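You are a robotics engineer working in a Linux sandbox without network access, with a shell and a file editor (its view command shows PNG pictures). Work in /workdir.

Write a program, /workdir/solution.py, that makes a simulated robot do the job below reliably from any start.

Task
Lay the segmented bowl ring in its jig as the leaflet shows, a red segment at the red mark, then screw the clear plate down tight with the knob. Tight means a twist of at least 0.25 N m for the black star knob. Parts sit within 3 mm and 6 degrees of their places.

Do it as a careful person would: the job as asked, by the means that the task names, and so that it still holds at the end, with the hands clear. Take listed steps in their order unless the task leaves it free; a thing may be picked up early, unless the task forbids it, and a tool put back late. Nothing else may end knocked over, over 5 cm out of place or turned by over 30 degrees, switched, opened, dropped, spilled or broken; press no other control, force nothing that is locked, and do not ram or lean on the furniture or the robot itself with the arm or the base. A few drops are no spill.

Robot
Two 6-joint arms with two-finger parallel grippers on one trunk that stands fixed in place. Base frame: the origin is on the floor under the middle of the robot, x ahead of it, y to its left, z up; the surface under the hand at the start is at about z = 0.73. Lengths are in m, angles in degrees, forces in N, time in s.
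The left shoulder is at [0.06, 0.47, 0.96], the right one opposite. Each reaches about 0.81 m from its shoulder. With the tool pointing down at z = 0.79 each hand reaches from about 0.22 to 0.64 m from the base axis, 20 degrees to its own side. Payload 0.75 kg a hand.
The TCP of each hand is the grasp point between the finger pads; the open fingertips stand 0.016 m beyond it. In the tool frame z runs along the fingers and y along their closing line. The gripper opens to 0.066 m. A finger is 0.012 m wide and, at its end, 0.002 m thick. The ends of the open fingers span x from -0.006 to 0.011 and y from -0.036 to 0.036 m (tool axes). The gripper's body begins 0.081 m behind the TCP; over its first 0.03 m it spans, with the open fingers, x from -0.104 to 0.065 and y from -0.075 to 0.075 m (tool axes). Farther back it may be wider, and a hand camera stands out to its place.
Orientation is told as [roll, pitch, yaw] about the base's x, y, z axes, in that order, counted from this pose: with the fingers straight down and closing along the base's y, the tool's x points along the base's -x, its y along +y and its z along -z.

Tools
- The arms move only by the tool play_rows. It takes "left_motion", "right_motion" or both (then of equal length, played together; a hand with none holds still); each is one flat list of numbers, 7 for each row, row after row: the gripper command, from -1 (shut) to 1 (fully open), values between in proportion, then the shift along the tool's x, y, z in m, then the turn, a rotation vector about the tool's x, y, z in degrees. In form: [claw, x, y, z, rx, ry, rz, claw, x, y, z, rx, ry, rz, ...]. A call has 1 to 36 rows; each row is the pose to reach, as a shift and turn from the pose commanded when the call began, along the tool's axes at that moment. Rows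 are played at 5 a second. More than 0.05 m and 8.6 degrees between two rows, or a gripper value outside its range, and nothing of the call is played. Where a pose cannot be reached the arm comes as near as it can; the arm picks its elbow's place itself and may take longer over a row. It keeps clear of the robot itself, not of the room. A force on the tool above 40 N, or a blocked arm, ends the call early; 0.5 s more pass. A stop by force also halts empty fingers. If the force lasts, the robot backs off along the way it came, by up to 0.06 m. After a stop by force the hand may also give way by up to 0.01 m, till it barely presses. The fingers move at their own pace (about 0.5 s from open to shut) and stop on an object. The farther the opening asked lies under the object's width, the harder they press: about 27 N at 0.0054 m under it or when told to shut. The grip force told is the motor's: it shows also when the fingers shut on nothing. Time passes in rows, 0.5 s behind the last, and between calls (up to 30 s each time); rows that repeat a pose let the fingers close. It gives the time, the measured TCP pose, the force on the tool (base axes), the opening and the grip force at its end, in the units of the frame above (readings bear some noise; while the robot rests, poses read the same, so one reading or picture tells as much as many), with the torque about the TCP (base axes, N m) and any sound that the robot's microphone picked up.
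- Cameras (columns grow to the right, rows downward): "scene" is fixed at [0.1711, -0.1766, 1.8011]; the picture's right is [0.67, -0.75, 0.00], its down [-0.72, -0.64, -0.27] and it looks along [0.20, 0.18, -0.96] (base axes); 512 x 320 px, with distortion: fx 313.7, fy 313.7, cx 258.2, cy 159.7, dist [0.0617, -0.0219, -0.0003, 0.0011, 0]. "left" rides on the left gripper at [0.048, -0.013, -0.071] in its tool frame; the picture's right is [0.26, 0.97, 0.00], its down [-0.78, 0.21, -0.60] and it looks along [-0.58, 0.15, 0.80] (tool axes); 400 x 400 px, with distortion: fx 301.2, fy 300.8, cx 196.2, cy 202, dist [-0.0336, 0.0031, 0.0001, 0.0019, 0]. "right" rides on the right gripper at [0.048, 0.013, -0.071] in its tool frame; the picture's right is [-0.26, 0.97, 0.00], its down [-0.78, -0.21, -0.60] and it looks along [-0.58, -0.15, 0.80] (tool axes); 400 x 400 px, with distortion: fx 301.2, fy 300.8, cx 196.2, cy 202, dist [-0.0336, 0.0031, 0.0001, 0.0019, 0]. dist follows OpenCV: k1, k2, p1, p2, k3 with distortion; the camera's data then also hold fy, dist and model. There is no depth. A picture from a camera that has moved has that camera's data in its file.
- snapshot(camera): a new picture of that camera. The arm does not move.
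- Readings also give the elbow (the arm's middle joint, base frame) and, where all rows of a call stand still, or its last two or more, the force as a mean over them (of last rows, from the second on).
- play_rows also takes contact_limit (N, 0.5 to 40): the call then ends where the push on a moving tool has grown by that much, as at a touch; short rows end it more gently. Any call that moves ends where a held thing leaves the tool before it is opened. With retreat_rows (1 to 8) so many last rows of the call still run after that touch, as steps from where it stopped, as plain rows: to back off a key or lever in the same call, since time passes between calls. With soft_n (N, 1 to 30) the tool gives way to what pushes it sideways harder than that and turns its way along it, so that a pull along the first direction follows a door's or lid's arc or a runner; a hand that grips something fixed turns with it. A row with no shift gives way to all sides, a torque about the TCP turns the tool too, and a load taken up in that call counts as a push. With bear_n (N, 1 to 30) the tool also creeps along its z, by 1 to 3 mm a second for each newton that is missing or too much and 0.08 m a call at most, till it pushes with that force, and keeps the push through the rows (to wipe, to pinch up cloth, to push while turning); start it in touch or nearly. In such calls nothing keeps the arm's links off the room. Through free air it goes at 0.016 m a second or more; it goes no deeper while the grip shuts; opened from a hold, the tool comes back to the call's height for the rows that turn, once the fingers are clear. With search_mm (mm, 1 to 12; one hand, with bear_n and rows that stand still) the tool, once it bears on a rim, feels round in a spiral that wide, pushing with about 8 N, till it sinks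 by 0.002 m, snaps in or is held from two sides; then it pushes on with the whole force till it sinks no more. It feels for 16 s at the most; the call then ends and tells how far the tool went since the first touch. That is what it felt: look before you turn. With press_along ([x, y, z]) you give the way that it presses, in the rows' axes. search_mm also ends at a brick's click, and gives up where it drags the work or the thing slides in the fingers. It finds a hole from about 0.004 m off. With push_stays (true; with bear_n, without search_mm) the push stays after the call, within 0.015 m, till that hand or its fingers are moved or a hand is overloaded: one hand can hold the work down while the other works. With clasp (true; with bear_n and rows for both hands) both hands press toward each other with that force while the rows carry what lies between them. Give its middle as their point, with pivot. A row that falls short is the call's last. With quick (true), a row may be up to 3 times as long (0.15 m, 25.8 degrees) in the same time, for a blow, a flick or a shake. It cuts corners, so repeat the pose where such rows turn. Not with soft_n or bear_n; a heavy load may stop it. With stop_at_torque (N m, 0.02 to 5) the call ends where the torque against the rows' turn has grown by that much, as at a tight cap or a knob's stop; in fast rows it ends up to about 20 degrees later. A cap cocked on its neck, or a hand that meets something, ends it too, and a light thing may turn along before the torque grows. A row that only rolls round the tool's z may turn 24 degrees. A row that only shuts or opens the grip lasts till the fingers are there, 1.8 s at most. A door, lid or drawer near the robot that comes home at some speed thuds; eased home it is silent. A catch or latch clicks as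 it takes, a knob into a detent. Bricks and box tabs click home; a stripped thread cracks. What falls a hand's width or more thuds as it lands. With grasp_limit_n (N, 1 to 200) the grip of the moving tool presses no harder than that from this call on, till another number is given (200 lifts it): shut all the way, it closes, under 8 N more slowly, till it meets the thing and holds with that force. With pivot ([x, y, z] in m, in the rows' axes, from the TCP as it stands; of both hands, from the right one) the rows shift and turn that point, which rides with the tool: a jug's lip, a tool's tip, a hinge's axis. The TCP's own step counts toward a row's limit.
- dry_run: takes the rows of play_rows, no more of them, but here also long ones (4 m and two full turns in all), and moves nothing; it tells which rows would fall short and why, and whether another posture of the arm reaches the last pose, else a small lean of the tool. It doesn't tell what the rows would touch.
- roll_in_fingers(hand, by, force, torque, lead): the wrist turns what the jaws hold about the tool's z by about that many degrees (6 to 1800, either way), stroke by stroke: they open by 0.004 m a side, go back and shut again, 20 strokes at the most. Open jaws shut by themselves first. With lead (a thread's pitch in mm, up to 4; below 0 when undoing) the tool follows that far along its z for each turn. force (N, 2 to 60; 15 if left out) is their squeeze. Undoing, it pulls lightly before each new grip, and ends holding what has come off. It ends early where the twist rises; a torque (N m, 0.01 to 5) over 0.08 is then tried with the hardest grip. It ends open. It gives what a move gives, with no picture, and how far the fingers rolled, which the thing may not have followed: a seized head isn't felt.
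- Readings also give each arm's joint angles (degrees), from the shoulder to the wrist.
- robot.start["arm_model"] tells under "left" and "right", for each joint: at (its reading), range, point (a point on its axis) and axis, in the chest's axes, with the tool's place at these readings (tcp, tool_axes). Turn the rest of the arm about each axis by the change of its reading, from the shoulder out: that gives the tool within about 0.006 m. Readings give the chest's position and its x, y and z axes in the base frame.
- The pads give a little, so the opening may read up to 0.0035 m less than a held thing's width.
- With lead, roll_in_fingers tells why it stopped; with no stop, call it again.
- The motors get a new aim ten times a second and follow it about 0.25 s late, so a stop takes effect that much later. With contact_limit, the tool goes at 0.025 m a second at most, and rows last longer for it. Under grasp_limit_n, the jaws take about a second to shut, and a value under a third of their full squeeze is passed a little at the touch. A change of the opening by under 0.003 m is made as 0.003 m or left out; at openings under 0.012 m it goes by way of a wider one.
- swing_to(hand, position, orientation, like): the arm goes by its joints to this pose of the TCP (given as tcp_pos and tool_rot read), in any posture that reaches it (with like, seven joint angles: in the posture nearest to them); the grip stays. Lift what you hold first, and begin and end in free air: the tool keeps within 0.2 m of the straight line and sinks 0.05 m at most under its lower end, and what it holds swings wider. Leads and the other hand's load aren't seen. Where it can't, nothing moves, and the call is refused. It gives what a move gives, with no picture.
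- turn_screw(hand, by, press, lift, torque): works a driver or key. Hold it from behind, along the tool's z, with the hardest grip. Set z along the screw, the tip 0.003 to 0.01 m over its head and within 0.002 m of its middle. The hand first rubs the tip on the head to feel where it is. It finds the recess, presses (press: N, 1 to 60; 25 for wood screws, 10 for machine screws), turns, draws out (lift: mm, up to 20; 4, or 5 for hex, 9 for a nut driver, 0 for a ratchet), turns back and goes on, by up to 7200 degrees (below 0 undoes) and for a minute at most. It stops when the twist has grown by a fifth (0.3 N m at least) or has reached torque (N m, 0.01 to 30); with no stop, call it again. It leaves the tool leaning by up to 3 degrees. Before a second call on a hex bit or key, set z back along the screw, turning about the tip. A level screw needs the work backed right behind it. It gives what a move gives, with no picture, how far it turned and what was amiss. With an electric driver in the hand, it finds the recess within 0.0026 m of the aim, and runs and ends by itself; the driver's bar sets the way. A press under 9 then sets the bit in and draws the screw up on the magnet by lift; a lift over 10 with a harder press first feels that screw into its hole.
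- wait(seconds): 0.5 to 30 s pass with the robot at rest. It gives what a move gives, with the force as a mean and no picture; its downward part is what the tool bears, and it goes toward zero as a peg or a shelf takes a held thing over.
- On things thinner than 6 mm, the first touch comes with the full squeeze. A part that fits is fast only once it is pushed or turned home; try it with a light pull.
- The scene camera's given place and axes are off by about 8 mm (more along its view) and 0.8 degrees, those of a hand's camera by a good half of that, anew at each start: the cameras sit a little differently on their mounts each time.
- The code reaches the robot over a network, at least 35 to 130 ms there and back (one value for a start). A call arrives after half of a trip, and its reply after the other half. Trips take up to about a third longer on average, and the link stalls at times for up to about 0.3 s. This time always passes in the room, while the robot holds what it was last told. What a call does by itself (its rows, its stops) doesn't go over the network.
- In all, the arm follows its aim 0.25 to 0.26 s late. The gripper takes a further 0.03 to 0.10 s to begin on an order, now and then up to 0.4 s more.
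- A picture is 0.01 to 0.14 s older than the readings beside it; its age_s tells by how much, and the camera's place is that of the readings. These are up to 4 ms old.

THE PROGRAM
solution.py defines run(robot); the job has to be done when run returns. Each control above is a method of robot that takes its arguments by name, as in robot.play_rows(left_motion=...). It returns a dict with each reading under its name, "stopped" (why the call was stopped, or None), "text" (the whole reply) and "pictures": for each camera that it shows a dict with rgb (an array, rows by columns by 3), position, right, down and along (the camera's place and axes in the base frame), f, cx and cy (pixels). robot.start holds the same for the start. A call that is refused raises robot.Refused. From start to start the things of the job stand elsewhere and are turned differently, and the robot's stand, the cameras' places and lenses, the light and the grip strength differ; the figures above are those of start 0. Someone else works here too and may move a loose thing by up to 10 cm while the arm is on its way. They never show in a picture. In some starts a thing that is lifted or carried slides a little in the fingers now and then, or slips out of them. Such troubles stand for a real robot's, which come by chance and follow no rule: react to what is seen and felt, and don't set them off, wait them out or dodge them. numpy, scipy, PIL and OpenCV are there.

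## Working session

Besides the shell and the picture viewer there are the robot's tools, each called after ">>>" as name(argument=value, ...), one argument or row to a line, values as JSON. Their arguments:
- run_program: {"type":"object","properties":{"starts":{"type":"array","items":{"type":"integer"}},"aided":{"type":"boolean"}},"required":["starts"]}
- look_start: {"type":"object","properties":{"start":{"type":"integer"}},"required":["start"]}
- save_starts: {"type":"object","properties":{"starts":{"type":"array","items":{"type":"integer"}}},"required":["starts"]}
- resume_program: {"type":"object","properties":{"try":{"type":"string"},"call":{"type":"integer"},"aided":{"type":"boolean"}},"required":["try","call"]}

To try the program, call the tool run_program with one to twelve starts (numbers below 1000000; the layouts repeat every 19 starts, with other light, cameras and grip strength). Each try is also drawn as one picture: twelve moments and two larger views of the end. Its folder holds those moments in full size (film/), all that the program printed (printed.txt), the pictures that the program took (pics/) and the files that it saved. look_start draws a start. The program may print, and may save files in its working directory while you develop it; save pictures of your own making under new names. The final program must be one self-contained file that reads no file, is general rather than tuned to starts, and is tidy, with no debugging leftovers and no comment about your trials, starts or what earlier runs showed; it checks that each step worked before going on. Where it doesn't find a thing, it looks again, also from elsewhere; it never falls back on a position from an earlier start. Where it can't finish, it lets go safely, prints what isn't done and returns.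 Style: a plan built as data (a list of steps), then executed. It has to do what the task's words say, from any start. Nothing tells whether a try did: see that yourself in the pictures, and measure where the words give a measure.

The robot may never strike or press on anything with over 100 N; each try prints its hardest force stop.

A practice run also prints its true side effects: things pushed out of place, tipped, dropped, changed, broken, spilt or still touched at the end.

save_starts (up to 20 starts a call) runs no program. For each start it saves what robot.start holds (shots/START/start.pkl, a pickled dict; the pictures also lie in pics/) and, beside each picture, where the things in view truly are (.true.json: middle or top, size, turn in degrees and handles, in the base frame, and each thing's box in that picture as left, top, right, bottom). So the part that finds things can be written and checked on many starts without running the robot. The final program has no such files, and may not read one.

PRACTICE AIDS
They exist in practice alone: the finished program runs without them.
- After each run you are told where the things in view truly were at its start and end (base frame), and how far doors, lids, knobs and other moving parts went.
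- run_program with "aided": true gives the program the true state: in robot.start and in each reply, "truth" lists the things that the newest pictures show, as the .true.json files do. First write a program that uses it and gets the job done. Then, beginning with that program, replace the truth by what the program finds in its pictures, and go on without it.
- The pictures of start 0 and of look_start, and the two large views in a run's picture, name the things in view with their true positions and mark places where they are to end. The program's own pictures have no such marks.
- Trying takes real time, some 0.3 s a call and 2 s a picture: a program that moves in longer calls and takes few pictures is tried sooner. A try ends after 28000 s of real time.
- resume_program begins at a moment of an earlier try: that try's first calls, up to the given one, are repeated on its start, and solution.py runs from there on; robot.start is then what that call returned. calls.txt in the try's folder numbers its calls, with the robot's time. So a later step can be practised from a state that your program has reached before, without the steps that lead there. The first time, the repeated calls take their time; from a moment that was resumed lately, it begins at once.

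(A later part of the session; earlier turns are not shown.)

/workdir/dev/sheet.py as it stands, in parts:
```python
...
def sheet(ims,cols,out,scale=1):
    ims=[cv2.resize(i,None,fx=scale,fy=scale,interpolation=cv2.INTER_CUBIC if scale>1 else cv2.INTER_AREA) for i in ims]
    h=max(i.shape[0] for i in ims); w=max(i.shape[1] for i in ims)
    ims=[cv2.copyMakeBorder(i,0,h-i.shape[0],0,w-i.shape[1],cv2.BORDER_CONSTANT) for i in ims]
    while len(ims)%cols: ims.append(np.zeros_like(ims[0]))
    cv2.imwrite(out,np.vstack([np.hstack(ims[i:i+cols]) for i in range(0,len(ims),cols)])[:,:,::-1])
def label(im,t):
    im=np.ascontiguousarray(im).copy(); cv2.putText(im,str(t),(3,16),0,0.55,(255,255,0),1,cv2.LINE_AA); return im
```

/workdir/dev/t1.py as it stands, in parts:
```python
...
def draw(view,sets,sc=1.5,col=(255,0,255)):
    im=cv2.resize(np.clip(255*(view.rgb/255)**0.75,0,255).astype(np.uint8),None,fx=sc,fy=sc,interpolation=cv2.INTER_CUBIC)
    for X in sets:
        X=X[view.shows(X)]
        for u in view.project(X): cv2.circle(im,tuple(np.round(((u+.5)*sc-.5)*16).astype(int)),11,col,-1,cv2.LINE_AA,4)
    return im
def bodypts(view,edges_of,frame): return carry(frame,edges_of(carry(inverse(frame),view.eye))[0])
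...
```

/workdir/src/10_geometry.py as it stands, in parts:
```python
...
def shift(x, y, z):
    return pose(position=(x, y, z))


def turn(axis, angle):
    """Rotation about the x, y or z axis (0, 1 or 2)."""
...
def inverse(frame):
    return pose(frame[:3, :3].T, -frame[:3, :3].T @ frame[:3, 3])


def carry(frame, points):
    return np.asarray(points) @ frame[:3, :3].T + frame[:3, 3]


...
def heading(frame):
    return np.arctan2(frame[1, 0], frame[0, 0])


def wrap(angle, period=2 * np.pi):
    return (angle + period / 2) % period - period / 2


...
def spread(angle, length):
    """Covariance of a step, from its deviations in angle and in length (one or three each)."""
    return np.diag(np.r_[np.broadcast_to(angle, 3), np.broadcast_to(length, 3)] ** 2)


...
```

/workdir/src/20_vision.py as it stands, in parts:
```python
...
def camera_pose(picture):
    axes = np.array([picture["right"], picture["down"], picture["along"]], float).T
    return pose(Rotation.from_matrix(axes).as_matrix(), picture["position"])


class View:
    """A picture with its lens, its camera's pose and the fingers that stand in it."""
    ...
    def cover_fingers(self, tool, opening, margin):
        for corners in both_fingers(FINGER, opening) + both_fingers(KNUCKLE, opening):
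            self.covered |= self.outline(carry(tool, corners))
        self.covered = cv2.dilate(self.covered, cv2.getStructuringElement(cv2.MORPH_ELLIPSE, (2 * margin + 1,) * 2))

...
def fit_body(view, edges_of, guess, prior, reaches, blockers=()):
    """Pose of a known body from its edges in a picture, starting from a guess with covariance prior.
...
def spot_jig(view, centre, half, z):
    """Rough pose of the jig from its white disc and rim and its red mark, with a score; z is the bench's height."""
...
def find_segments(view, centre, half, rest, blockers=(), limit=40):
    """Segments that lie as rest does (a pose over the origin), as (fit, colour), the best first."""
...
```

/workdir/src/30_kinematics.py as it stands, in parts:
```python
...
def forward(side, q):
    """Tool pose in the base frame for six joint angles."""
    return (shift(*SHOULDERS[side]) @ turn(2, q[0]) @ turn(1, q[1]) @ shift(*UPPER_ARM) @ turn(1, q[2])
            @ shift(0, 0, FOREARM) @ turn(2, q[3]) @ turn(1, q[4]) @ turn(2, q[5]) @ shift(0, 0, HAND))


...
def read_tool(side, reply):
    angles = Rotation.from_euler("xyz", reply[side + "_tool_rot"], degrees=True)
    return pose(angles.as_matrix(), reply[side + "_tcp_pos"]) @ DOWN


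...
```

```bash
cd /workdir && cat dev/t1.py dev/sheet.py && cat solution.py && ls runs runs/005_start0 shots/0 shots/0/pics && cat shots/0/pics/000_scene.true.json | head -c 2500
```

```text
import pickle,sys,time
exec(''.join(open(f'../src/{n}.py').read() for n in ('10_geometry','20_vision','30_kinematics')))
from sheet import sheet,label
np.set_printoptions(suppress=True,linewidth=200,precision=2)
def draw(view,sets,sc=1.5,col=(255,0,255)):
    im=cv2.resize(np.clip(255*(view.rgb/255)**0.75,0,255).astype(np.uint8),None,fx=sc,fy=sc,interpolation=cv2.INTER_CUBIC)
    for X in sets:
        X=X[view.shows(X)]
        for u in view.project(X): cv2.circle(im,tuple(np.round(((u+.5)*sc-.5)*16).astype(int)),11,col,-1,cv2.LINE_AA,4)
    return im
def bodypts(view,edges_of,frame): return carry(frame,edges_of(carry(inverse(frame),view.eye))[0])
if __name__=='__main__':
  ims=[]
  for s in range(19):
    d=pickle.load(open(f'../shots/{s}/start.pkl','rb')); out=[]
    for cam in ('scene','left','right'):
        pic=d['pictures'][cam]; v=View(pic,camera_pose(pic))
        if cam!='scene': v.cover_fingers(read_tool(cam,d),d[cam+'_grip_width'],20)
        f,sc,mk=spot_jig(v,(0.45,0),0.36,BENCH_Z); out.append(f'{cam[0]} {f[:2,3]*1e3} {heading(f)/DEG:.0f} {sc:.2f} {int(mk)}')
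    fit=fit_body(v,jig_edges,f,spread(4*DEG,20*MM),(12,8,6,4,3,2))
    tool=read_tool('right',d); v2=View(pic,inverse(tool)@camera_pose(pic))
    ff=fit_body(v2,finger_edges(d['right_grip_width']),np.eye(4),spread(0.5*DEG,5*MM),(30,20,10,5,3,2))
    print(s,' | '.join(out),'fit',fit.hits,round(fit.share,2),'fing',ff.hits,round(ff.share,2),gap(ff.frame,np.eye(4))/([DEG]*3+[MM]*3))
    if s<6: ims+=[draw(v2,[bodypts(v2,finger_edges(d['right_grip_width']),ff.frame),carry(v2.frame@inverse(v.frame),bodypts(v,jig_edges,fit.frame))],1.3)]
  sheet(ims,3,'a.png')
import pickle,cv2,numpy as np,sys
def sheet(ims,cols,out,scale=1):
    ims=[cv2.resize(i,None,fx=scale,fy=scale,interpolation=cv2.INTER_CUBIC if scale>1 else cv2.INTER_AREA) for i in ims]
    h=max(i.shape[0] for i in ims); w=max(i.shape[1] for i in ims)
    ims=[cv2.copyMakeBorder(i,0,h-i.shape[0],0,w-i.shape[1],cv2.BORDER_CONSTANT) for i in ims]
    while len(ims)%cols: ims.append(np.zeros_like(ims[0]))
    cv2.imwrite(out,np.vstack([np.hstack(ims[i:i+cols]) for i in range(0,len(ims),cols)])[:,:,::-1])
def label(im,t):
    im=np.ascontiguousarray(im).copy(); cv2.putText(im,str(t),(3,16),0,0.55,(255,255,0),1,cv2.LINE_AA); return im
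import numpy as np, pickle, time
from scipy.spatial.transform import Rotation as Rot
DOWN=np.diag([-1.,1,-1])
def rpy(r): return Rot.from_euler('xyz',r,degrees=True).as_matrix()@DOWN
def rz(a): c,s=np.cos(a),np.sin(a); return np.array([[c,-s,0],[s,c,0],[0,0,1.]])
def ry(a): c,s=np.cos(a),np.sin(a); return np.array([[c,0,s],[0,1.,0],[-s,0,c]])
SH={'left':np.array([0.06,0.47,0.96]),'right':np.array([0.06,-0.47,0.96])}
SG={'left':np.array([-1,1,1,-1,1,-1.]),'right':np.ones(6)}
LO=np.radians([-175,-104,2,-175,-105,-175]); HI=np.radians([175,70,178,175,126,175])
UP=np.hypot(.06,.3); UA=np.arctan2(.06,.3)
def chain(arm,q):
    R1=rz(q[0]); e=SH[arm]+R1@ry(q[1])@[.06,0,.3]; R3=R1@ry(q[1]+q[2]); w=e+R3[:,2]*.3; R4=R3@rz(q[3]); R=R4@ry(q[4])@rz(q[5])
    return w+R[:,2]*.2,R,np.array([SH[arm],SH[arm],e,w,w,w]),np.array([[0,0,1.],R1[:,1],R1[:,1],R3[:,2],R4[:,1],R[:,2]])
def fk(arm,q): return chain(arm,q)[:2]
def ik(arm,p,R):
    w=p-R[:,2]*.2-SH[arm]; q1=np.arctan2(w[1],w[0]); r=np.hypot(w[0],w[1]); d=np.hypot(r,w[2])
    if d>UP+.3: return None
    q2=np.arctan2(r,w[2])-np.arccos((UP*UP+d*d-.09)/(2*UP*d))-UA; q3=np.pi-np.arccos((UP*UP+.09-d*d)/(.6*UP))+UA
    M=(rz(q1)@ry(q2+q3)).T@R
    return np.array([q1,q2,q3,np.arctan2(M[1,2],M[0,2]),np.arccos(np.clip(M[2,2],-1,1)),np.arctan2(M[2,1],-M[2,0])])
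def readq(arm,r): return np.radians(np.delete(r[arm+'_joint angles'],2))*SG[arm]
LOG=[]
class A:
    def __init__(s,robot,name):
        s.robot=robot; s.n=name; s.r=robot.start; s.g=1
    def swing(s,p,R):
        s.q=ik(s.n,np.array(p),R)
        s.r=s.robot.swing_to(hand=s.n,position=[float(x) for x in p],orientation=[float(x) for x in Rot.from_matrix(R@DOWN).as_euler('xyz',degrees=True)],like=[float(x) for x in np.insert(np.degrees(s.q*SG[s.n]),2,0)])
        LOG.append(dict(kind='move',arm=s.n,q=s.q,q0=s.q,g=s.g,r=s.r,tag='swing'))
    def go(s,q,hold=0,v=0.03,tag='',**k):
        p0,R0=fk(s.n,s.q); n=1
        while True:
            P=[fk(s.n,s.q+(q-s.q)*i/n) for i in range(n+1)]
            if all(np.linalg.norm(a[0]-b[0])<v and Rot.from_matrix(a[1].T@b[1]).magnitude()<0.14 for a,b in zip(P,P[1:])): break
            n+=1
        P=P[1:]+[P[-1]]*hold
        for i in range(0,len(P),36):
            flat=[]
            for p,R in P[i:i+36]: flat+=[s.g,*(R0.T@(p-p0)),*Rot.from_matrix(R0.T@R).as_rotvec(degrees=True)]
            s.r=s.robot.play_rows(**{s.n+'_motion':[float(x) for x in flat]},**k); p0,R0=p,R
            if s.r['stopped'] or any('reach' in k for k in s.r): print('short',s.r['text'][-200:])
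        LOG.append(dict(kind='move',arm=s.n,q=q,q0=s.q,g=s.g,r=s.r,tag=tag)); s.q=q
    def wait(s,t):
        s.r=s.robot.wait(seconds=t); LOG.append(dict(kind='move',arm=s.n,q=s.q,q0=s.q,g=s.g,r=s.r,tag='wait'))
    def snap(s,tag=''):
        r=s.robot.snapshot(camera=s.n)
        LOG.append(dict(kind='snap',arm=s.n,pic=r['pictures'][s.n],r=s.r,tag=tag,q=s.q,g=s.g))
def run(robot):
    L,R=A(robot,'left'),A(robot,'right')
    try:
        L.swing([0.3,0.4,0.95],rpy([0,0,0]))
        Rm=rz(np.radians(180+70))@ry(np.radians(30))@DOWN
        R.swing([0.49,-0.05,0.84],Rm)
        q0=R.q.copy()
        for j,amp in enumerate((1,2.5,3,2,2,2)):
            for u in [1,.8,.6,.4,.2,0,-.2,-.4,-.6,-.8,-1,-.8,-.6,-.4,-.2,0,.2,.4,.6,.8,1]:
                q=q0.copy(); q[j]+=np.radians(amp*u); R.go(q,tag=f'j{j}')
            if j in (1,2):
                for t in (1,2,4): R.wait(t)
            R.go(q0,tag='back')
        for g in (1,0.6,0.2,-0.2,-0.6,-1):
            R.g=g; R.go(q0,hold=2); R.snap('finger')
        R.g=-0.2
        R.swing([0.33,-0.08,0.86],rpy([0,0,0]))
        for yaw in (0,45,90,135,180):
            R.go(ik('right',np.array([0.33,-0.08,0.86]),rpy([0,0,yaw])),hold=2)
            if yaw==0: L.swing([0.33,0.12,0.88],rz(np.radians(-90))@ry(np.radians(-45))@DOWN)
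            L.snap('side')
    finally:
        pickle.dump(dict(start=robot.start,log=LOG),open('log.pkl','wb'))
runs:
002_start1
003_start0
004_start0
005_start0
005_start4
005_start7
005_start8
006_start0

runs/005_start0:
calls.txt
film
film.png
log.pkl
pics
printed.txt
solution.py

shots/0:
pics
start.pkl

shots/0/pics:
000_left.json
000_left.png
000_left.true.json
000_right.json
000_right.png
000_right.true.json
000_scene.json
000_scene.png
000_scene.true.json
{"time_s": 0.0, "things": [{"name": "red segment", "centre": [0.413, 0.228, 0.741], "size": [0.04, 0.026, 0.022], "yaw": -36.0, "tilt": 0, "foot_top_z": [0.73, 0.752], "box": [212, 110, 224, 121]}, {"name": "pale segment", "centre": [0.433, -0.177, 0.741], "size": [0.04, 0.026, 0.022], "yaw": 179.0, "tilt": 0, "foot_top_z": [0.73, 0.752]}, {"name": "dark segment", "centre": [0.324, 0.092, 0.741], "size": [0.04, 0.026, 0.022], "yaw": 24.0, "tilt": 0, "foot_top_z": [0.73, 0.752], "box": [222, 152, 233, 164]}, {"name": "pale segment", "centre": [0.441, -0.25, 0.741], "size": [0.04, 0.026, 0.022], "yaw": -165.0, "tilt": 0, "foot_top_z": [0.73, 0.752], "box": [319, 192, 332, 204]}, {"name": "red segment", "centre": [0.431, -0.435, 0.741], "size": [0.04, 0.026, 0.022], "yaw": -10.0, "tilt": 0, "foot_top_z": [0.73, 0.752], "box": [362, 234, 377, 248]}, {"name": "pale segment", "centre": [0.365, 0.332, 0.741], "size": [0.04, 0.026, 0.022], "yaw": -177.0, "tilt": 0, "foot_top_z": [0.73, 0.752], "box": [180, 99, 193, 112]}, {"name": "dark segment", "centre": [0.312, -0.184, 0.741], "size": [0.04, 0.026, 0.022], "yaw": -118.0, "tilt": 0, "foot_top_z": [0.73, 0.752], "box": [280, 209, 291, 222]}, {"name": "pale segment", "centre": [0.326, 0.237, 0.741], "size": [0.04, 0.026, 0.022], "yaw": -116.0, "tilt": 0, "foot_top_z":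 [0.73, 0.752], "box": [192, 125, 203, 137]}, {"name": "red segment", "centre": [0.394, -0.32, 0.741], "size": [0.04, 0.026, 0.022], "yaw": -87.0, "tilt": 0, "foot_top_z": [0.73, 0.752], "box": [326, 218, 340, 232]}, {"name": "pale segment", "centre": [0.484, 0.345, 0.741], "size": [0.04, 0.026, 0.022], "yaw": 109.0, "tilt": 0, "foot_top_z": [0.73, 0.752], "box": [207, 78, 214, 88]}, {"name": "dark segment", "centre": [0.512, -0.364, 0.741], "size": [0.04, 0.026, 0.022], "yaw": 144.0, "tilt": 0, "foot_top_z": [0.73, 0.752], "box": [359, 201, 373, 211]}, {"name": "pale segment", "centre": [0.336, 0.017, 0.741], "size": [0.04, 0.026, 0.022], "yaw": 8.0, "tilt": 0, "foot_top_z": [0.73, 0.752], "box": [241, 164, 253, 176]}, {"name": "clear press plate", "centre": [0.532, 0.201, 0.742], "size": [0.153, 0.153, 0.024], "yaw": -93.0, "tilt": 0, "foot_top_z": [0.73, 0.754], "box": [224, 79, 267, 118]}, {"name": "black star knob", "centre": [0.55, -0.235, 0.742], "size": [0.04, 0.039, 0.024], "yaw": -43.0, "tilt": 0, "foot_top_z": [0.73, 0.754], "box": [337, 166, 349, 178]}, {"name": "dark wooden button", "centre": [0.365, 0.53, 0.749], "size": [0.027, 0.027, 0
```

>>> look_start(
  start=7,
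)

```text
t: 0.0
left_tcp_pos: [0.4037, 0.3346, 1.0744]
left_tool_rot: [0.4, 0.6, -0.1]
left_contact_force: [0.5, 0.2, 0.7]
left_wrist_torque: [-0.01, 0.02, 0.0]
left_grip_width: 0.066
left_gripper_force: 0.1
left_joint angles: [21.5, 2.5, 0.0, 84.3, -0.1, 94.0, 21.4]
left_elbow: [0.1269, 0.443, 1.257]
right_tcp_pos: [0.2846, -0.0583, 1.0611]
right_tool_rot: [-0.7, 0.3, 0.1]
right_contact_force: [0.5, -0.8, -0.2]
right_wrist_torque: [-0.01, -0.01, 0.03]
right_grip_width: 0.066
right_gripper_force: 0.0
right_joint angles: [61.4, 23.9, 0.0, 56.4, 0.0, 100.5, 61.3]
right_elbow: [0.1439, -0.316, 1.21]
chest position: [0.0, -0.0001, 0.96]
chest axes: [[1.0, 0.0, 0.0], [0.0, 1.0, 0.0], [0.0, 0.0, 1.0]]
pictures: runs/007_start7/pics/000_scene.png, runs/007_start7/pics/000_right.png, runs/007_start7/pics/000_left.png
```

View /workdir/runs/007_start7/pics/000_scene.png

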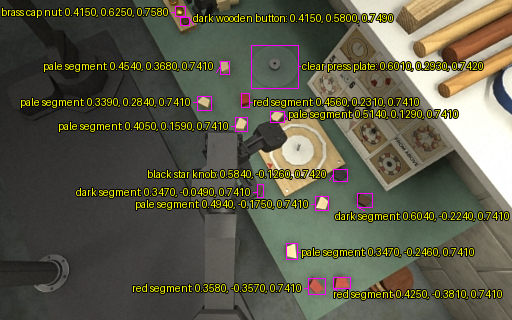

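View /workdir/runs/007_start7/pics/000_right.png

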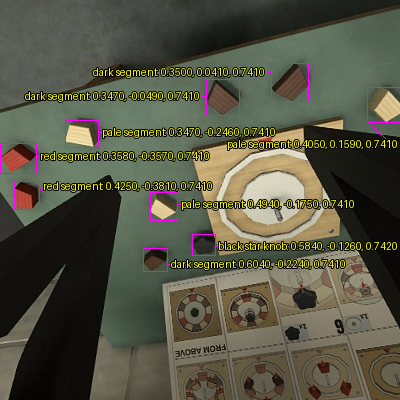

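```bash
cd /workdir && python3 -c "
import json
d=json.load(open('shots/0/pics/000_scene.true.json'))
for t in d['things'][12:]: print(t)
print(d.keys())
"
```

```text
{'name': 'clear press plate', 'centre': [0.532, 0.201, 0.742], 'size': [0.153, 0.153, 0.024], 'yaw': -93.0, 'tilt': 0, 'foot_top_z': [0.73, 0.754], 'box': [224, 79, 267, 118]}
{'name': 'black star knob', 'centre': [0.55, -0.235, 0.742], 'size': [0.04, 0.039, 0.024], 'yaw': -43.0, 'tilt': 0, 'foot_top_z': [0.73, 0.754], 'box': [337, 166, 349, 178]}
{'name': 'dark wooden button', 'centre': [0.365, 0.53, 0.749], 'size': [0.027, 0.027, 0.025], 'yaw': -90.0, 'tilt': 0, 'foot_top_z': [0.737, 0.762], 'box': [144, 67, 153, 75]}
{'name': 'brass cap nut', 'centre': [0.365, 0.575, 0.758], 'size': [0.029, 0.029, 0.016], 'yaw': -90.0, 'tilt': 0, 'foot_top_z': [0.75, 0.766], 'box': [135, 62, 144, 67]}
dict_keys(['time_s', 'things'])
```

```bash
cd /workdir/dev && rm -f poses005b.pkl m_*.png && cat > t2.py <<'EOF'
from t1 import *
import json
ims=[]; tot=[0,0,0]; J={}; cols={'red':[],'dark':[],'pale':[]}
for s in range(19):
    d=pickle.load(open(f'../shots/{s}/start.pkl','rb'))
    pic=d['pictures']['right']; v=View(pic,camera_pose(pic)); v.cover_fingers(read_tool('right',d),d['right_grip_width'],20)
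    f,sc,mk=spot_jig(v,(0.45,0),0.36,BENCH_Z)
    fit=fit_body(v,jig_edges,f,spread(4*DEG,20*MM),(12,8,6,4,3,2))
    v.frame=inverse(fit.frame)@v.frame
    t=time.time(); found=find_segments(v,(-0.05,-0.1),0.36,shift(0,0,SEG_HEIGHT/2),[BOARD]); t=time.time()-t
    tr=[x for x in json.load(open(f'../shots/{s}/pics/000_right.true.json'))['things'] if 'segment' in x['name']]
    P=np.array([x['centre'][:2] for x in tr]); 
    F=np.array([carry(fit.frame,a.frame[:3,3])[:2] for a,c in found])
    # match
    best=None
    for i in range(len(F)):
      for j in range(len(P)):
        o=P[j]-F[i]
        if np.linalg.norm(o)<0.05:
            D=np.linalg.norm(F[:,None]+o-P,axis=-1); n=(D.min(1)<0.02).sum()
            if best is None or n>best[0]: best=(n,D)
    D=best[1]; ok=D.min(1)<0.02; m=D.argmin(1)
    A=np.array([a.frame[:2,3] for a,c in found])[ok]; B=P[m[ok]]
    r=least_squares(lambda p:(A@turn(2,p[2])[:2,:2].T+p[:2]-B).ravel(),[.5,0,0]); J[s]=r.x
    wrong=[(found[i][1],tr[m[i]]['name']) for i in np.where(ok)[0] if found[i][1] not in tr[m[i]]['name']]
    yaw=[wrap(heading(found[i][0].frame)+r.x[2]-tr[m[i]]['yaw']*DEG)/DEG for i in np.where(ok)[0]]
    print(s,'jig',r.x/[MM,MM,DEG],'true',len(tr),'found',ok.sum(),'false',(~ok).sum(),'wrong',wrong,'res',abs(r.fun).max().round(4),'yaw',np.abs(yaw).max().round(1),f't {t:.1f}')
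    if s<12: ims.append(label(draw(v,[bodypts(v,segment_edges,a.frame) for a,c in found],1.2),s))
sheet(ims,4,'a.png')
EOF
python3 t2.py
```

```text
0 jig [464.84 -49.91   0.04] true 12 found 4 false 1 wrong [('pale', 'dark segment')] res 0.0006 yaw 2.9 t 1.4
1 jig [415.11 -50.25  -0.07] true 12 found 6 false 1 wrong [('pale', 'dark segment'), ('pale', 'dark segment'), ('pale', 'dark segment')] res 0.0007 yaw 2.2 t 1.3
2 jig [ 464.59 -100.24    0.  ] true 12 found 3 false 0 wrong [('pale', 'dark segment')] res 0.0003 yaw 2.8 t 1.3
3 jig [514.46  -0.76  -0.13] true 12 found 5 false 0 wrong [('pale', 'dark segment')] res 0.0012 yaw 2.1 t 1.3
4 jig [464.02 -49.64   0.07] true 12 found 3 false 0 wrong [] res 0.0003 yaw 0.7 t 1.4
5 jig [414.18 -50.79   0.16] true 12 found 4 false 0 wrong [('pale', 'dark segment'), ('pale', 'dark segment')] res 0.0001 yaw 2.4 t 1.1
6 jig [ 514.28 -100.97   -0.06] true 12 found 6 false 1 wrong [('pale', 'dark segment'), ('pale', 'dark segment')] res 0.0022 yaw 2.8 t 1.4
7 jig [514.49  -0.16  -0.01] true 12 found 6 false 1 wrong [('pale', 'dark segment')] res 0.0019 yaw 3.4 t 1.5
8 jig [463.89  50.29   0.32] true 12 found 2 false 0 wrong [] res 0.0004 yaw 1.1 t 1.4
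9 jig [ 464.53 -150.01   -0.02] true 12 found 6 false 0 wrong [('pale', 'dark segment')] res 0.0004 yaw 1.2 t 1.4
10 jig [ 415.22 -100.2    -0.12] true 12 found 4 false 1 wrong [('pale', 'dark segment')] res 0.0003 yaw 1.9 t 1.4
11 jig [514.29 -48.14   0.54] true 12 found 5 false 1 wrong [('pale', 'dark segment')] res 0.0026 yaw 74.7 t 1.4
12 jig [ 414.8  -100.12    0.  ] true 12 found 5 false 0 wrong [('pale', 'dark segment'), ('pale', 'dark segment')] res 0.0007 yaw 4.6 t 1.2
13 jig [514.68  -0.82  -0.13] true 12 found 4 false 0 wrong [('pale', 'dark segment')] res 0.0009 yaw 1.1 t 1.3
14 jig [514.45  -0.7    0.02] true 12 found 6 false 0 wrong [('pale', 'dark segment')] res 0.0017 yaw 6.3 t 1.3
15 jig [ 514.45 -150.33   -0.05] true 12 found 4 false 1 wrong [('pale', 'dark segment'), ('pale', 'dark segment')] res 0.001 yaw 0.4 t 1.1
16 jig [ 464.5  -150.35   -0.06] true 12 found 4 false 0 wrong [('pale', 'dark segment')] res 0.0005 yaw 5.7 t 1.3
17 jig [464.25   0.47   0.14] true 12 found 2 false 0 wrong [] res 0.0004 yaw 0.0 t 1.3
18 jig [ 514.73 -100.22   -0.04] true 12 found 3 false 0 wrong [('pale', 'dark segment')] res 0.0013 yaw 5.5 t 1.3
```

View /workdir/dev/a.png

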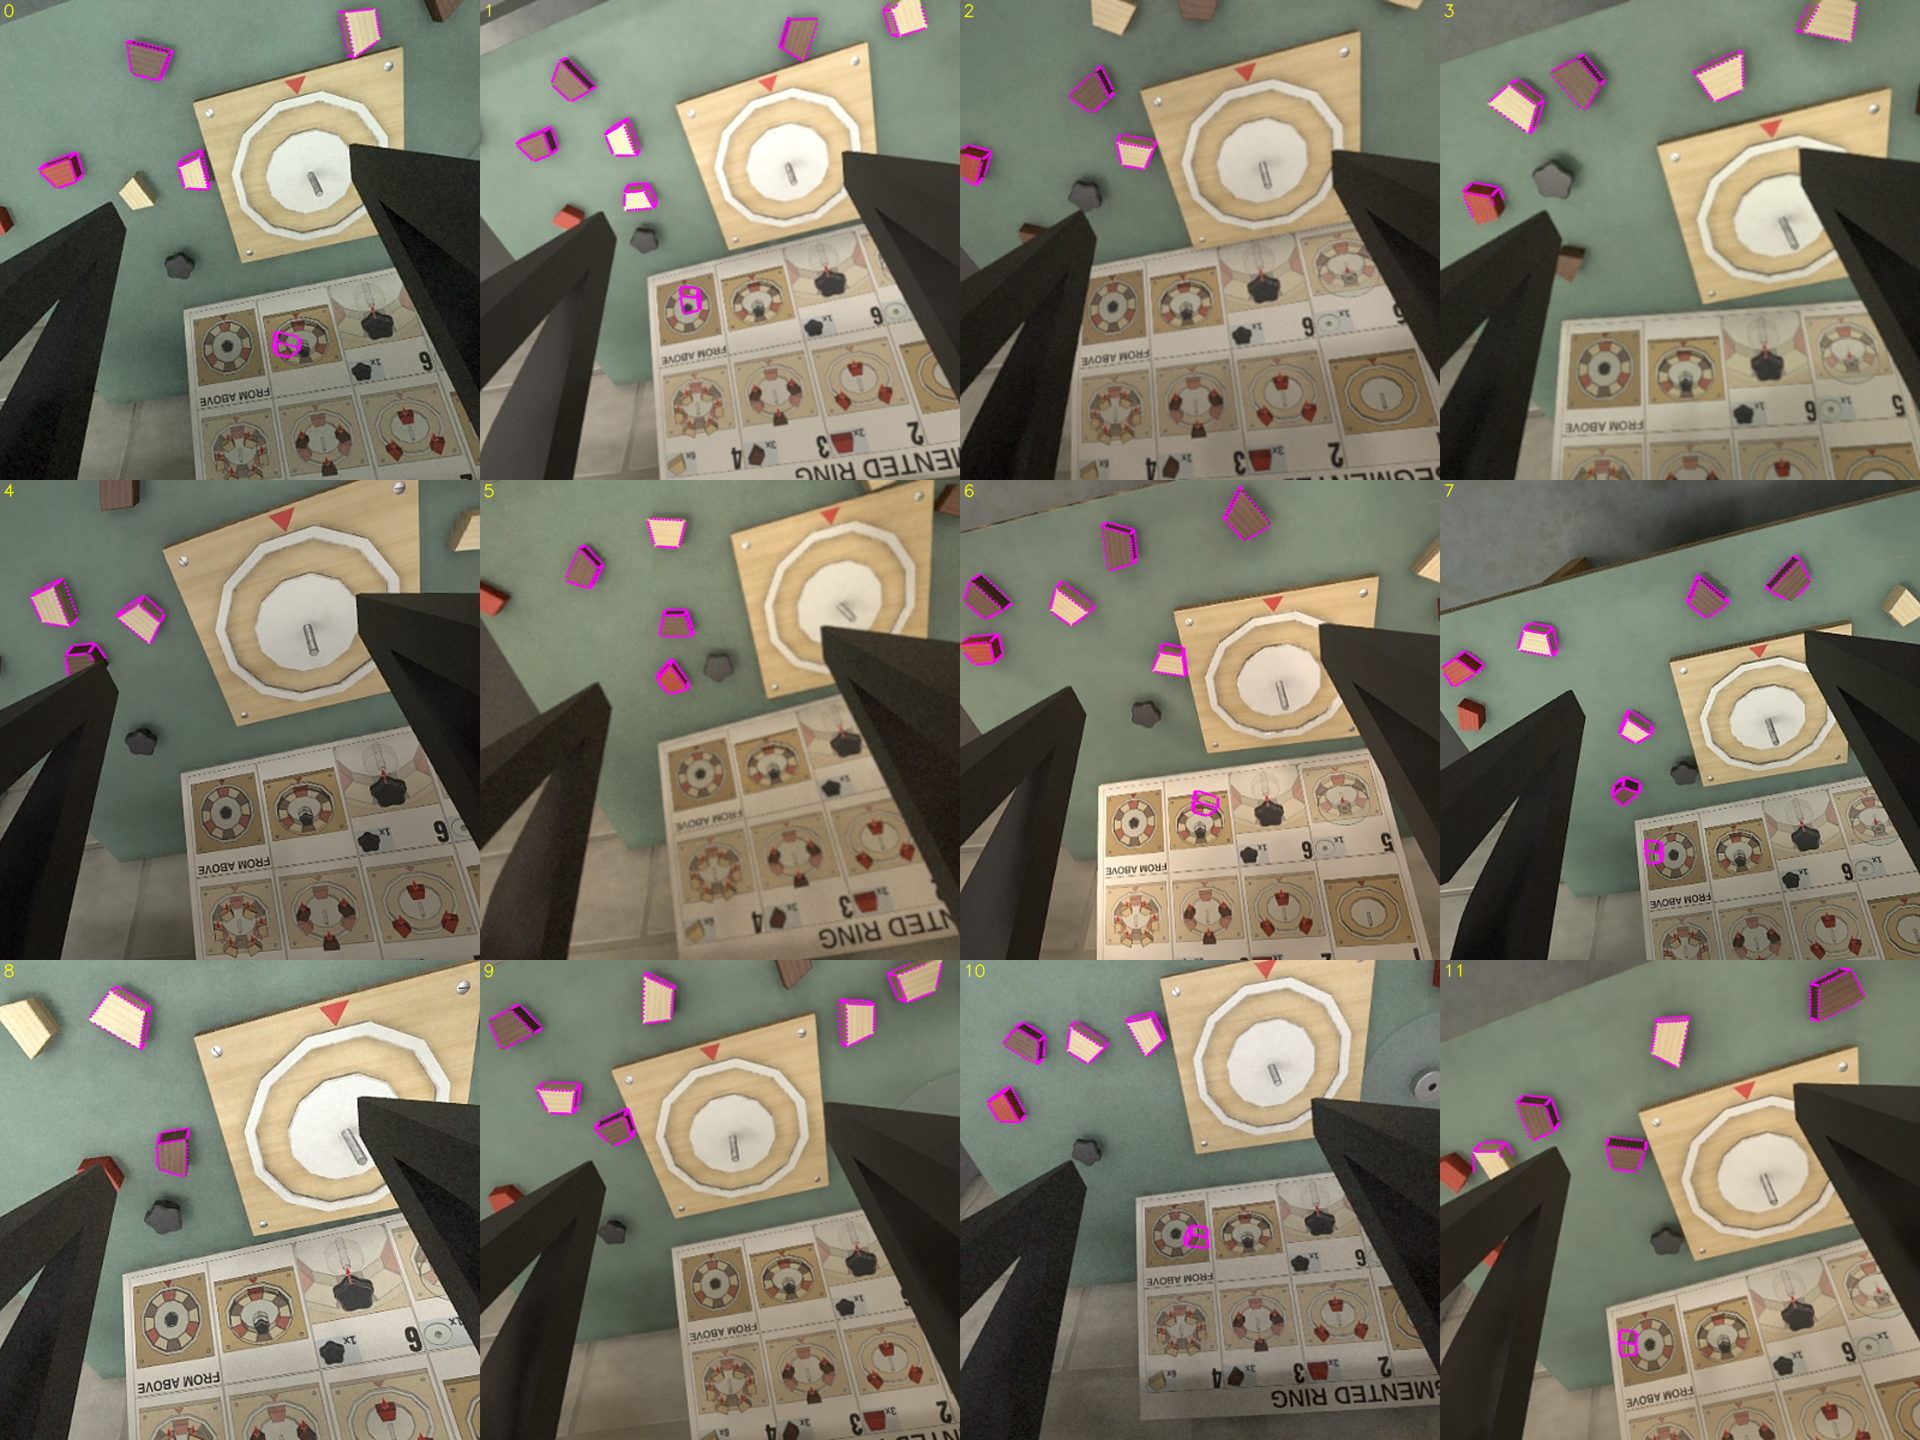

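```bash
cd /workdir/dev && cat > t3.py <<'EOF'
from t1 import *
import json
def readq(arm,r): return np.radians(np.delete(r[arm+'_joint angles'],2))*JOINT_SENSE[arm]
for s in (0,4,7,8):
    L=pickle.load(open(f'../runs/005_start{s}/log.pkl','rb')); log=L['log'] if isinstance(L,dict) else L
    for arm in ('left','right'):
        rows=[]; prev=None
        for e in log:
            if e['kind']!='move' or e['arm']!=arm: continue
            q=readq(arm,e['r'])
            if prev is not None and not any('reach' in k for k in e['r']):
                T=forward(arm,q); wrist=carry(T,[0,0,-.2])-SHOULDERS[arm]; el=0.306*np.sin(q[1]+0.197)
                u=np.array([np.cos(q[0]),np.sin(q[0])])
                com=(carry(T,[0,0,-.1])-SHOULDERS[arm])[:2]@u
                rows.append(np.r_[(q-e['q'])/DEG,(q-prev)/DEG,el,wrist[:2]@u,com])
            prev=q
        R=np.array(rows); 
        out=[]
        for j in range(6):
            for sg in (1,-1):
                m=sg*R[:,6+j]>1
                out.append(f'{np.median(R[m,j]):+.2f}±{R[m,j].std():.2f}' if m.sum()>1 else '   --  ')
        print(s,arm,len(R),' '.join(out))
        if s in(0,7) and arm=='right':
            for r in R[np.argsort(R[:,-1])]:
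                if abs(r[7])>1: print('   ',r[[1,7,2,8]],r[-3:])
EOF
python3 t3.py; python3 - <<'EOF'
import pickle
L=pickle.load(open('/workdir/runs/006_start0/log.pkl','rb'))
e=[x for x in L['log'] if x['kind']=='snap'][0]
print({k:v for k,v in e['pic'].items() if k!='rgb'}); print(e['r'])
EOF
```

```text
0 left 33 -0.22±0.10 +0.04±0.07 +0.09±0.34 +1.97±0.42 -0.70±0.25 -0.12±0.64 +0.24±0.25 +0.61±0.31 +0.10±0.36 +0.53±0.22 -0.45±0.31 +0.03±0.28
0 right 33 -0.14±0.11 +0.13±0.14 -0.59±0.37 +1.88±0.40 -0.54±0.29 +0.38±0.64 +0.04±0.27 +0.26±0.39 -0.12±0.48 +0.28±0.24 -0.34±0.23 +0.02±0.40
    [  1.11 -47.7   -0.09  57.6 ] [-0.03  0.24  0.24]
    [  1.3  -12.2   -0.34   9.3 ] [0.11 0.37 0.43]
    [  1.68 -21.    -0.33  50.5 ] [0.17 0.42 0.43]
    [  1.83 -13.2   -0.56  40.9 ] [0.19 0.44 0.47]
    [-0.59  5.    0.38 -7.8 ] [0.21 0.47 0.47]
    [ -0.58   4.3    0.4  -21.3 ] [0.22 0.52 0.49]
    [ 1.76 -6.9   0.3  -3.2 ] [0.22 0.51 0.49]
    [  1.92 -21.6   -0.6   26.5 ] [0.2 0.5 0.5]
    [  1.85 -12.3   -0.56  17.2 ] [0.2  0.47 0.51]
    [  1.58  -2.1    0.51 -14.4 ] [0.2  0.49 0.51]
    [  2.03 -12.6   -0.53  38.4 ] [0.24 0.52 0.52]
    [ -0.75   5.8    0.5  -13.5 ] [0.24 0.54 0.52]
    [ -0.66  23.7    0.65 -32.2 ] [0.25 0.55 0.53]
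    [-0.46  1.9  -0.12  0.  ] [0.25 0.55 0.53]
    [ 2.7  -1.1  -1.16  1.9 ] [0.27 0.57 0.54]
    [ 2.13 -2.7   0.26 -6.1 ] [0.25 0.55 0.54]
    [ 2.47 -3.9  -0.96 15.7 ] [0.28 0.57 0.54]
    [ 1.91 -6.6  -0.47 16.9 ] [0.24 0.51 0.54]
    [  0.33  27.5   -1.36 -49.5 ] [0.28 0.58 0.55]
    [  2.18 -23.8   -0.66  28.8 ] [0.24 0.54 0.55]
    [-0.31 11.    0.04 -8.6 ] [0.25 0.55 0.55]
    [-0.65  1.2   0.5  -0.1 ] [0.26 0.55 0.56]
    [ -0.76  44.     0.93 -81.5 ] [0.28 0.57 0.6 ]
    [  0.19  25.1   -0.86 -48.8 ] [0.3  0.6  0.62]
4 left 34 -0.12±0.08 +0.11±0.07 -0.09±1.14 +1.79±0.38 -0.67±0.31 -0.21±1.62 -0.07±0.30 +0.14±0.24 -0.08±0.46 +0.47±0.20 -0.20±0.53 +0.11±0.23
4 right 33 -0.17±0.06 +0.14±0.12 -0.35±0.45 +1.63±0.43 -0.40±0.39 -0.01±0.90 +0.07±0.28 +0.46±0.35 +0.02±0.50 +0.22±0.25 -0.38±0.32 -0.01±0.23
7 left 33 -0.14±0.09 +0.01±0.13 +0.05±0.79 +1.92±0.47 -0.63±0.93 -0.02±1.46 +0.30±0.22 +0.63±0.34 +0.12±0.73 +0.53±0.26 -0.38±0.30 -0.06±0.28
7 right 33 -0.13±0.11 +0.15±0.19 -0.47±0.26 +1.66±0.28 -0.43±0.21 +0.11±0.63 +0.06±0.28 +0.35±0.21 -0.03±0.33 +0.30±0.20 -0.18±0.20 +0.17±0.40
    [  0.91 -55.     0.01  68.8 ] [-0.03  0.24  0.24]
    [  1.23 -26.5   -0.26  73.9 ] [0.14 0.36 0.4 ]
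    [-0.84  1.4  -0.08  0.1 ] [0.13 0.38 0.42]
    [ -0.62   7.8    0.5  -30.6 ] [0.18 0.46 0.43]
    [ 1.52 -8.   -0.38 12.8 ] [0.17 0.45 0.46]
    [  1.64 -27.2   -0.57  40.8 ] [0.2  0.47 0.48]
    [ 1.71 -1.9   0.11 -1.3 ] [0.19 0.47 0.49]
    [ 1.85 -4.4  -0.82 17.  ] [0.22 0.49 0.5 ]
    [ 1.47 -2.5   0.44  0.1 ] [0.21 0.49 0.5 ]
    [  1.73 -13.5   -0.53  15.  ] [0.21 0.5  0.51]
    [ -0.76   8.7    0.64 -30.2 ] [0.22 0.52 0.51]
    [  1.68 -22.9   -0.43  36.5 ] [0.22 0.5  0.51]
    [ -0.04   1.5   -0.62 -15.8 ] [0.24 0.54 0.53]
    [ -0.8  15.6   0.8 -18.6] [0.23 0.52 0.53]
    [ -0.47  13.5    0.05 -20.4 ] [0.24 0.53 0.55]
    [ -0.28  23.2    0.02 -15.  ] [0.28 0.58 0.55]
    [  1.82 -21.8   -0.63  33.3 ] [0.23 0.53 0.55]
    [-0.64  6.5  -0.41  7.2 ] [0.24 0.52 0.56]
    [ -0.6    1.6    0.43 -10.9 ] [0.25 0.55 0.56]
    [ -0.44  31.7    0.44 -52.7 ] [0.25 0.55 0.58]
    [-0.04 15.8  -0.23 -7.8 ] [0.28 0.58 0.59]
    [-0.2  11.   -0.59 -3.5 ] [0.29 0.59 0.59]
    [ -0.31  15.2    0.16 -47.2 ] [0.26 0.56 0.6 ]
8 left 33 -0.21±0.08 +0.16±0.07 -0.16±0.47 +1.87±0.49 -0.58±0.26 +0.23±1.75 +0.09±0.25 +0.54±0.38 -0.16±0.80 +0.48±0.15 -0.32±0.32 +0.23±0.40
8 right 31 -0.18±0.06 +0.07±0.18 -0.59±0.29 +1.46±0.31 -0.52±0.27 +0.02±0.65 -0.01±0.19 +0.28±0.39 +0.04±0.39 +0.42±0.25 -0.35±0.39 +0.02±0.22
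{'position': array([ 0.5024, -0.0505,  0.9078]), 'right': array([ 0.8313, -0.5387, -0.1372]), 'down': array([-0.518 , -0.8402,  0.1604]), 'along': array([-0.2017, -0.0623, -0.9775]), 'f': 301.2, 'cx': 196.2, 'cy': 202.0, 'fy': 300.8, 'dist': array([-0.0336,  0.0031,  0.0001,  0.0019,  0.    ]), 'model': 'radial', 'age_s': 0.038}
{'stopped': None, 'text': "t: 132.4\nleft_tcp_pos: [0.2983, 0.4005, 0.9465]\nleft_tool_rot: [0.3, 0.8, 0.0]\nleft_contact_force: [-0.1, 1.1, -0.8]\nleft_mean force: [0.15, -0.3, 0.02]\nleft_wrist_torque: [0.0, -0.01, 0.01]\nleft_grip_width: 0.0659\nleft_gripper_force: 0.1\nleft_joint angles: [16.4, -15.8, 0.0, 129.1, -0.1, 67.6, 16.4]\nleft_elbow: [0.0361, 0.4769, 1.2651]\nright_tcp_pos: [0.4862, -0.0536, 0.8223]\nright_tool_rot: [-1.1, 28.4, -110.3]\nright_contact_force: [2.0, 1.5, 0.6]\nright_mean force: [1.63, 1.66, -0.12]\nright_wrist_torque: [-0.06, -0.03, 0.03]\nright_grip_width: 0.0659\nright_gripper_force: 0.1\nright_joint angles: [39.4, 43.0, 0.0, 74.9, 23.5, 39.9, 134.2]\nright_elbow: [0.2521, -0.3121, 1.139]\nright joints allow a turn about the tool's z of: [40.0, -310.0]\nchest position: [-0.0, -0.0, 0.9598]\nchest axes: [[1.0, 0.0, 0.0], [0.0, 1.0, 0.0], [0.0, 0.0, 1.0]]", 't': 132.4, 'left_tcp_pos': [0.2983, 0.4005, 0.9465], 'left_tool_rot': [0.3, 0.8, 0.0], 'left_contact_force': [-0.1, 1.1, -0.8], 'left_mean force': [0.15, -0.3, 0.02], 'left_wrist_torque': [0.0, -0.01, 0.01], 'left_grip_width': 0.0659, 'left_gripper_force': 0.1, 'left_joint angles': [16.4, -15.8, 0.0, 129.1, -0.1, 67.6, 16.4], 'left_elbow': [0.0361, 0.4769, 1.2651], 'right_tcp_pos': [0.4862, -0.0536, 0.8223], 'right_tool_rot': [-1.1, 28.4, -110.3], 'right_contact_force': [2.0, 1.5, 0.6], 'right_mean force': [1.63, 1.66, -0.12], 'right_wrist_torque': [-0.06, -0.03,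 0.03], 'right_grip_width': 0.0659, 'right_gripper_force': 0.1, 'right_joint angles': [39.4, 43.0, 0.0, 74.9, 23.5, 39.9, 134.2], 'right_elbow': [0.2521, -0.3121, 1.139], "right joints allow a turn about the tool's z of": [40.0, -310.0], 'chest position': [-0.0, -0.0, 0.9598], 'chest axes': [[1.0, 0.0, 0.0], [0.0, 1.0, 0.0], [0.0, 0.0, 1.0]], 'truth': [{'name': 'red segment', 'centre': [0.413, 0.228, 0.741], 'size': [0.04, 0.026, 0.022], 'yaw': -36.0, 'tilt': 0, 'foot_top_z': [0.73, 0.752]}, {'name': 'pale segment', 'centre': [0.433, -0.177, 0.741], 'size': [0.04, 0.026, 0.022], 'yaw': 179.0, 'tilt': 0, 'foot_top_z': [0.73, 0.752]}, {'name': 'dark segment', 'centre': [0.324, 0.092, 0.741], 'size': [0.04, 0.026, 0.022], 'yaw': 24.0, 'tilt': 0, 'foot_top_z': [0.73, 0.752]}, {'name': 'pale segment', 'centre': [0.441, -0.25, 0.741], 'size': [0.04, 0.026, 0.022], 'yaw': -165.0, 'tilt': 0, 'foot_top_z': [0.73, 0.752]}, {'name': 'red segment', 'centre': [0.431, -0.435, 0.741], 'size': [0.04, 0.026, 0.022], 'yaw': -10.0, 'tilt': 0, 'foot_top_z': [0.73, 0.752]}, {'name': 'pale segment', 'centre': [0.365, 0.332, 0.741], 'size': [0.04, 0.026, 0.022], 'yaw': -177.0, 'tilt': 0, 'foot_top_z': [0.73, 0.752]}, {'name': 'dark segment', 'centre': [0.312, -0.184, 0.741], 'size': [0.04, 0.026, 0.022], 'yaw': -118.0, 'tilt': 0, 'foot_top_z': [0.73, 0.752]}, {'name': 'pale segment', 'centre': [0.326, 0.237, 0.741], 'size': [0.04, 0.026, 0.022], 'yaw': -116.0, 'tilt': 0, 'foot_top_z': [0.73, 0.752]}, {'name': 'red segment', 'centre': [0.394, -0.32, 0.741], 'size': [0.04, 0.026, 0.022], 'yaw': -87.0, 'tilt': 0, 'foot_top_z': [0.73, 0.752]}, {'name': 'pale segment', 'centre': [0.484, 0.345, 0.741], 'size': [0.04, 0.026, 0.022], 'yaw': 109.0, 'tilt': 0, 'foot_top_z': [0.73, 0.752]}, {'name': 'dark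 segment', 'centre': [0.512, -0.364, 0.741], 'size': [0.04, 0.026, 0.022], 'yaw': 144.0, 'tilt': 0, 'foot_top_z': [0.73, 0.752]}, {'name': 'pale segment', 'centre': [0.336, 0.017, 0.741], 'size': [0.04, 0.026, 0.022], 'yaw': 8.0, 'tilt': 0, 'foot_top_z': [0.73, 0.752]}, {'name': 'clear press plate', 'centre': [0.532, 0.201, 0.742], 'size': [0.153, 0.153, 0.024], 'yaw': -93.0, 'tilt': 0, 'foot_top_z': [0.73, 0.754]}, {'name': 'black star knob', 'centre': [0.55, -0.235, 0.742], 'size': [0.04, 0.039, 0.024], 'yaw': -43.0, 'tilt': 0, 'foot_top_z': [0.73, 0.754]}, {'name': 'ring leaflet', 'centre': [0.734, -0.05, 0.863], 'size': [0.42, 0.193, 0.265], 'yaw': -90.0, 'tilt': 0, 'foot_top_z': [0.73, 0.995]}, {'name': 'dark wooden button', 'centre': [0.365, 0.53, 0.749], 'size': [0.027, 0.027, 0.025], 'yaw': -90.0, 'tilt': 0, 'foot_top_z': [0.737, 0.762]}], 'pictures': {}}
```

```bash
cd /workdir/dev && cat > t4.py <<'EOF'
from t1 import *
import json
JX=[465,415,465,515,465,415,515,515,465,465,415,515,415,515,515,515,465,465,515]
JY=[-50,-50,-100,0,-50,-50,-100,0,50,-150,-100,-50,-100,0,0,-150,-150,0,-100]
if __name__=='__main__':
  names=set()
  for s in range(19):
    T={}
    for cam in ('scene','left','right'):
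        for x in json.load(open(f'../shots/{s}/pics/000_{cam}.true.json'))['things']: T[(x['name'],*x['centre'])]=x
    J=np.array([JX[s],JY[s],730])
    o=[]
    for k,x in T.items():
        if 'segment' in k[0]: continue
        o.append(f"{k[0].split()[-1]} {np.round(np.array(x['centre'])*1e3-J).astype(int)}"+(f" {x['size']} {x['yaw']}" if 'leaf' in k[0] else ''))
    S=np.array([np.array(x['centre'])*1e3-J for k,x in T.items() if 'segment' in k[0]])
    D=np.linalg.norm(S[:,None]-S,axis=-1)+np.eye(len(S))*999
    print(s,J[:2],len(S),S.min(0)[:2],S.max(0)[:2],D.min().round(),'; '.join(o))
  L=pickle.load(open('../runs/005_start7/log.pkl','rb')); log=L['log'] if isinstance(L,dict) else L
  G=np.array([gap(read_tool(e['arm'],e['r']),forward(e['arm'],np.radians(np.delete(e['r'][e['arm']+'_joint angles'],2))*JOINT_SENSE[e['arm']])) for e in log if e['kind']=='move'])/([DEG]*3+[MM]*3)
  print(G.mean(0),G.std(0))
EOF
python3 t4.py
```

```text
0 [465 -50] 12 [-153. -385.] [ 47. 395.] 73.0 plate [ 67 251  12]; knob [  85 -185   12]; button [-100  580   19]; nut [-100  625   28]
1 [415 -50] 12 [-165. -363.] [ -9. 408.] 67.0 plate [134 299  12]; knob [  53 -213   12]; offcut [235 240 550]; offcut [235 155 552]
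2 [ 465 -100] 12 [-177. -341.] [ 37. 401.] 73.0 plate [ 78 286  12]; knob [  -8 -208   12]; leaflet [203 -76 133] [0.42, 0.193, 0.265] -90.0; offcut [235 -15 547]
3 [515   0] 12 [-196. -338.] [110. 395.] 60.0 plate [ 52 237  12]; knob [ -99 -209   12]; leaflet [ 226 -103  133] [0.42, 0.193, 0.265] -100.0
4 [465 -50] 12 [-162. -365.] [-30. 364.] 63.0 plate [ 78 248  12]; knob [  93 -226   12]; leaflet [269   0 133] [0.42, 0.193, 0.265] -90.0
5 [415 -50] 12 [-170. -399.] [ 77. 327.] 69.0 plate [219 273  12]; knob [  40 -158   12]; offcut [235 240 550]; leaflet [230 -65 133] [0.42, 0.193, 0.265] -87.0
6 [ 515 -100] 12 [-180. -377.] [ 57. 355.] 64.0 plate [ 84 273  12]; knob [  22 -171   12]
7 [515   0] 12 [-176. -381.] [ 89. 368.] 71.0 plate [ 86 293  12]; knob [  69 -126   12]; button [-100  580   19]; nut [-100  625   28]
8 [465  50] 12 [-189. -303.] [ -6. 413.] 63.0 plate [103 268  12]; knob [  52 -187   12]; leaflet [222 -62 133] [0.42, 0.193, 0.265] -88.0; button [-100  580   19]
9 [ 465 -150] 12 [-189. -358.] [ 13. 435.] 58.0 plate [ 72 250  12]; knob [ 104 -196   12]; offcut [235 -15 547]
10 [ 415 -100] 12 [-194. -355.] [ -4. 342.] 61.0 plate [ 53 183  12]; knob [  74 -249   12]; dowel [240 -77 544]; offcut [235 -15 547]
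11 [515 -50] 12 [-160. -345.] [ 60. 358.] 54.0 plate [106 331  12]; knob [  59 -129   12]
12 [ 415 -100] 12 [-187. -397.] [ 28. 320.] 69.0 plate [120 245  12]; knob [  -7 -132   12]; dowel [240 -77 544]; offcut [235 -15 547]
13 [515   0] 12 [-179. -358.] [ 25. 439.] 56.0 plate [ 95 294  12]; knob [  38 -199   12]; button [-100  580   19]; leaflet [210 -69 133] [0.42, 0.193, 0.265] -94.0
14 [515   0] 12 [-173. -335.] [  3. 448.] 57.0 plate [ 49 194  12]; knob [  19 -186   12]
15 [ 515 -150] 12 [-157. -375.] [ 49. 379.] 57.0 plate [ 65 241  12]; knob [ -51 -133   12]
16 [ 465 -150] 12 [-185. -388.] [ 11. 374.] 62.0 plate [ 67 268  12]; knob [  77 -141   12]; dowel [240 -77 544]; dowel [ 235 -153  542]
17 [465   0] 12 [-174. -351.] [123. 365.] 70.0 plate [167 286  12]; knob [  -7 -127   12]; leaflet [214 -79 133] [0.42, 0.193, 0.265] -102.0
18 [ 515 -100] 12 [-178. -368.] [125. 420.] 62.0 plate [ 80 217  12]; knob [ 114 -255   12]
[-0.02 -0.01 -0.02 -0.2  -0.03  0.52] [0.06 0.05 0.08 0.28 0.35 0.32]
```

```bash
cd /workdir && df -h . | tail -1; ls runs/006_start0/pics | head -8; tail -12 runs/006_start0/calls.txt | cut -c1-200; du -sh runs; python3 - <<'EOF'
import pickle,cv2,glob,numpy as np
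L=pickle.load(open('/workdir/runs/006_start0/log.pkl','rb'))
S=[x for x in L['log'] if x['kind']=='snap']
F=sorted(f for f in glob.glob('/workdir/runs/006_start0/pics/*.png') if '/000' not in f)
print(len(S),len(F),[np.abs(cv2.imread(f)[:,:,::-1].astype(int)-s['pic']['rgb']).max() for f,s in zip(F,S)])
print([ (e['tag'], e['r']['t']) for e in L['log'] if e['kind']=='move'][:6])
EOF
```

```text
/dev/vda        252G  1.8G   80G   3% /
000_left.json
000_left.png
000_right.json
000_right.png
000_scene.json
000_scene.png
165_right.json
165_right.png
153 141.6 s swing_to
154 143.0 s play_rows
155 145.4 s swing_to
156 145.5 s snapshot
157 147.7 s play_rows
158 147.8 s snapshot
159 150.1 s play_rows
160 150.2 s snapshot
161 152.4 s play_rows
162 152.5 s snapshot
163 154.7 s play_rows
164 154.8 s snapshot
256M	runs
11 11 [np.int64(0), np.int64(0), np.int64(0), np.int64(0), np.int64(0), np.int64(0), np.int64(0), np.int64(0), np.int64(0), np.int64(0), np.int64(0)]
[('swing', 1.4), ('swing', 3.3), ('j0', 4.1), ('j0', 5.0), ('j0', 5.8), ('j0', 6.6)]
```

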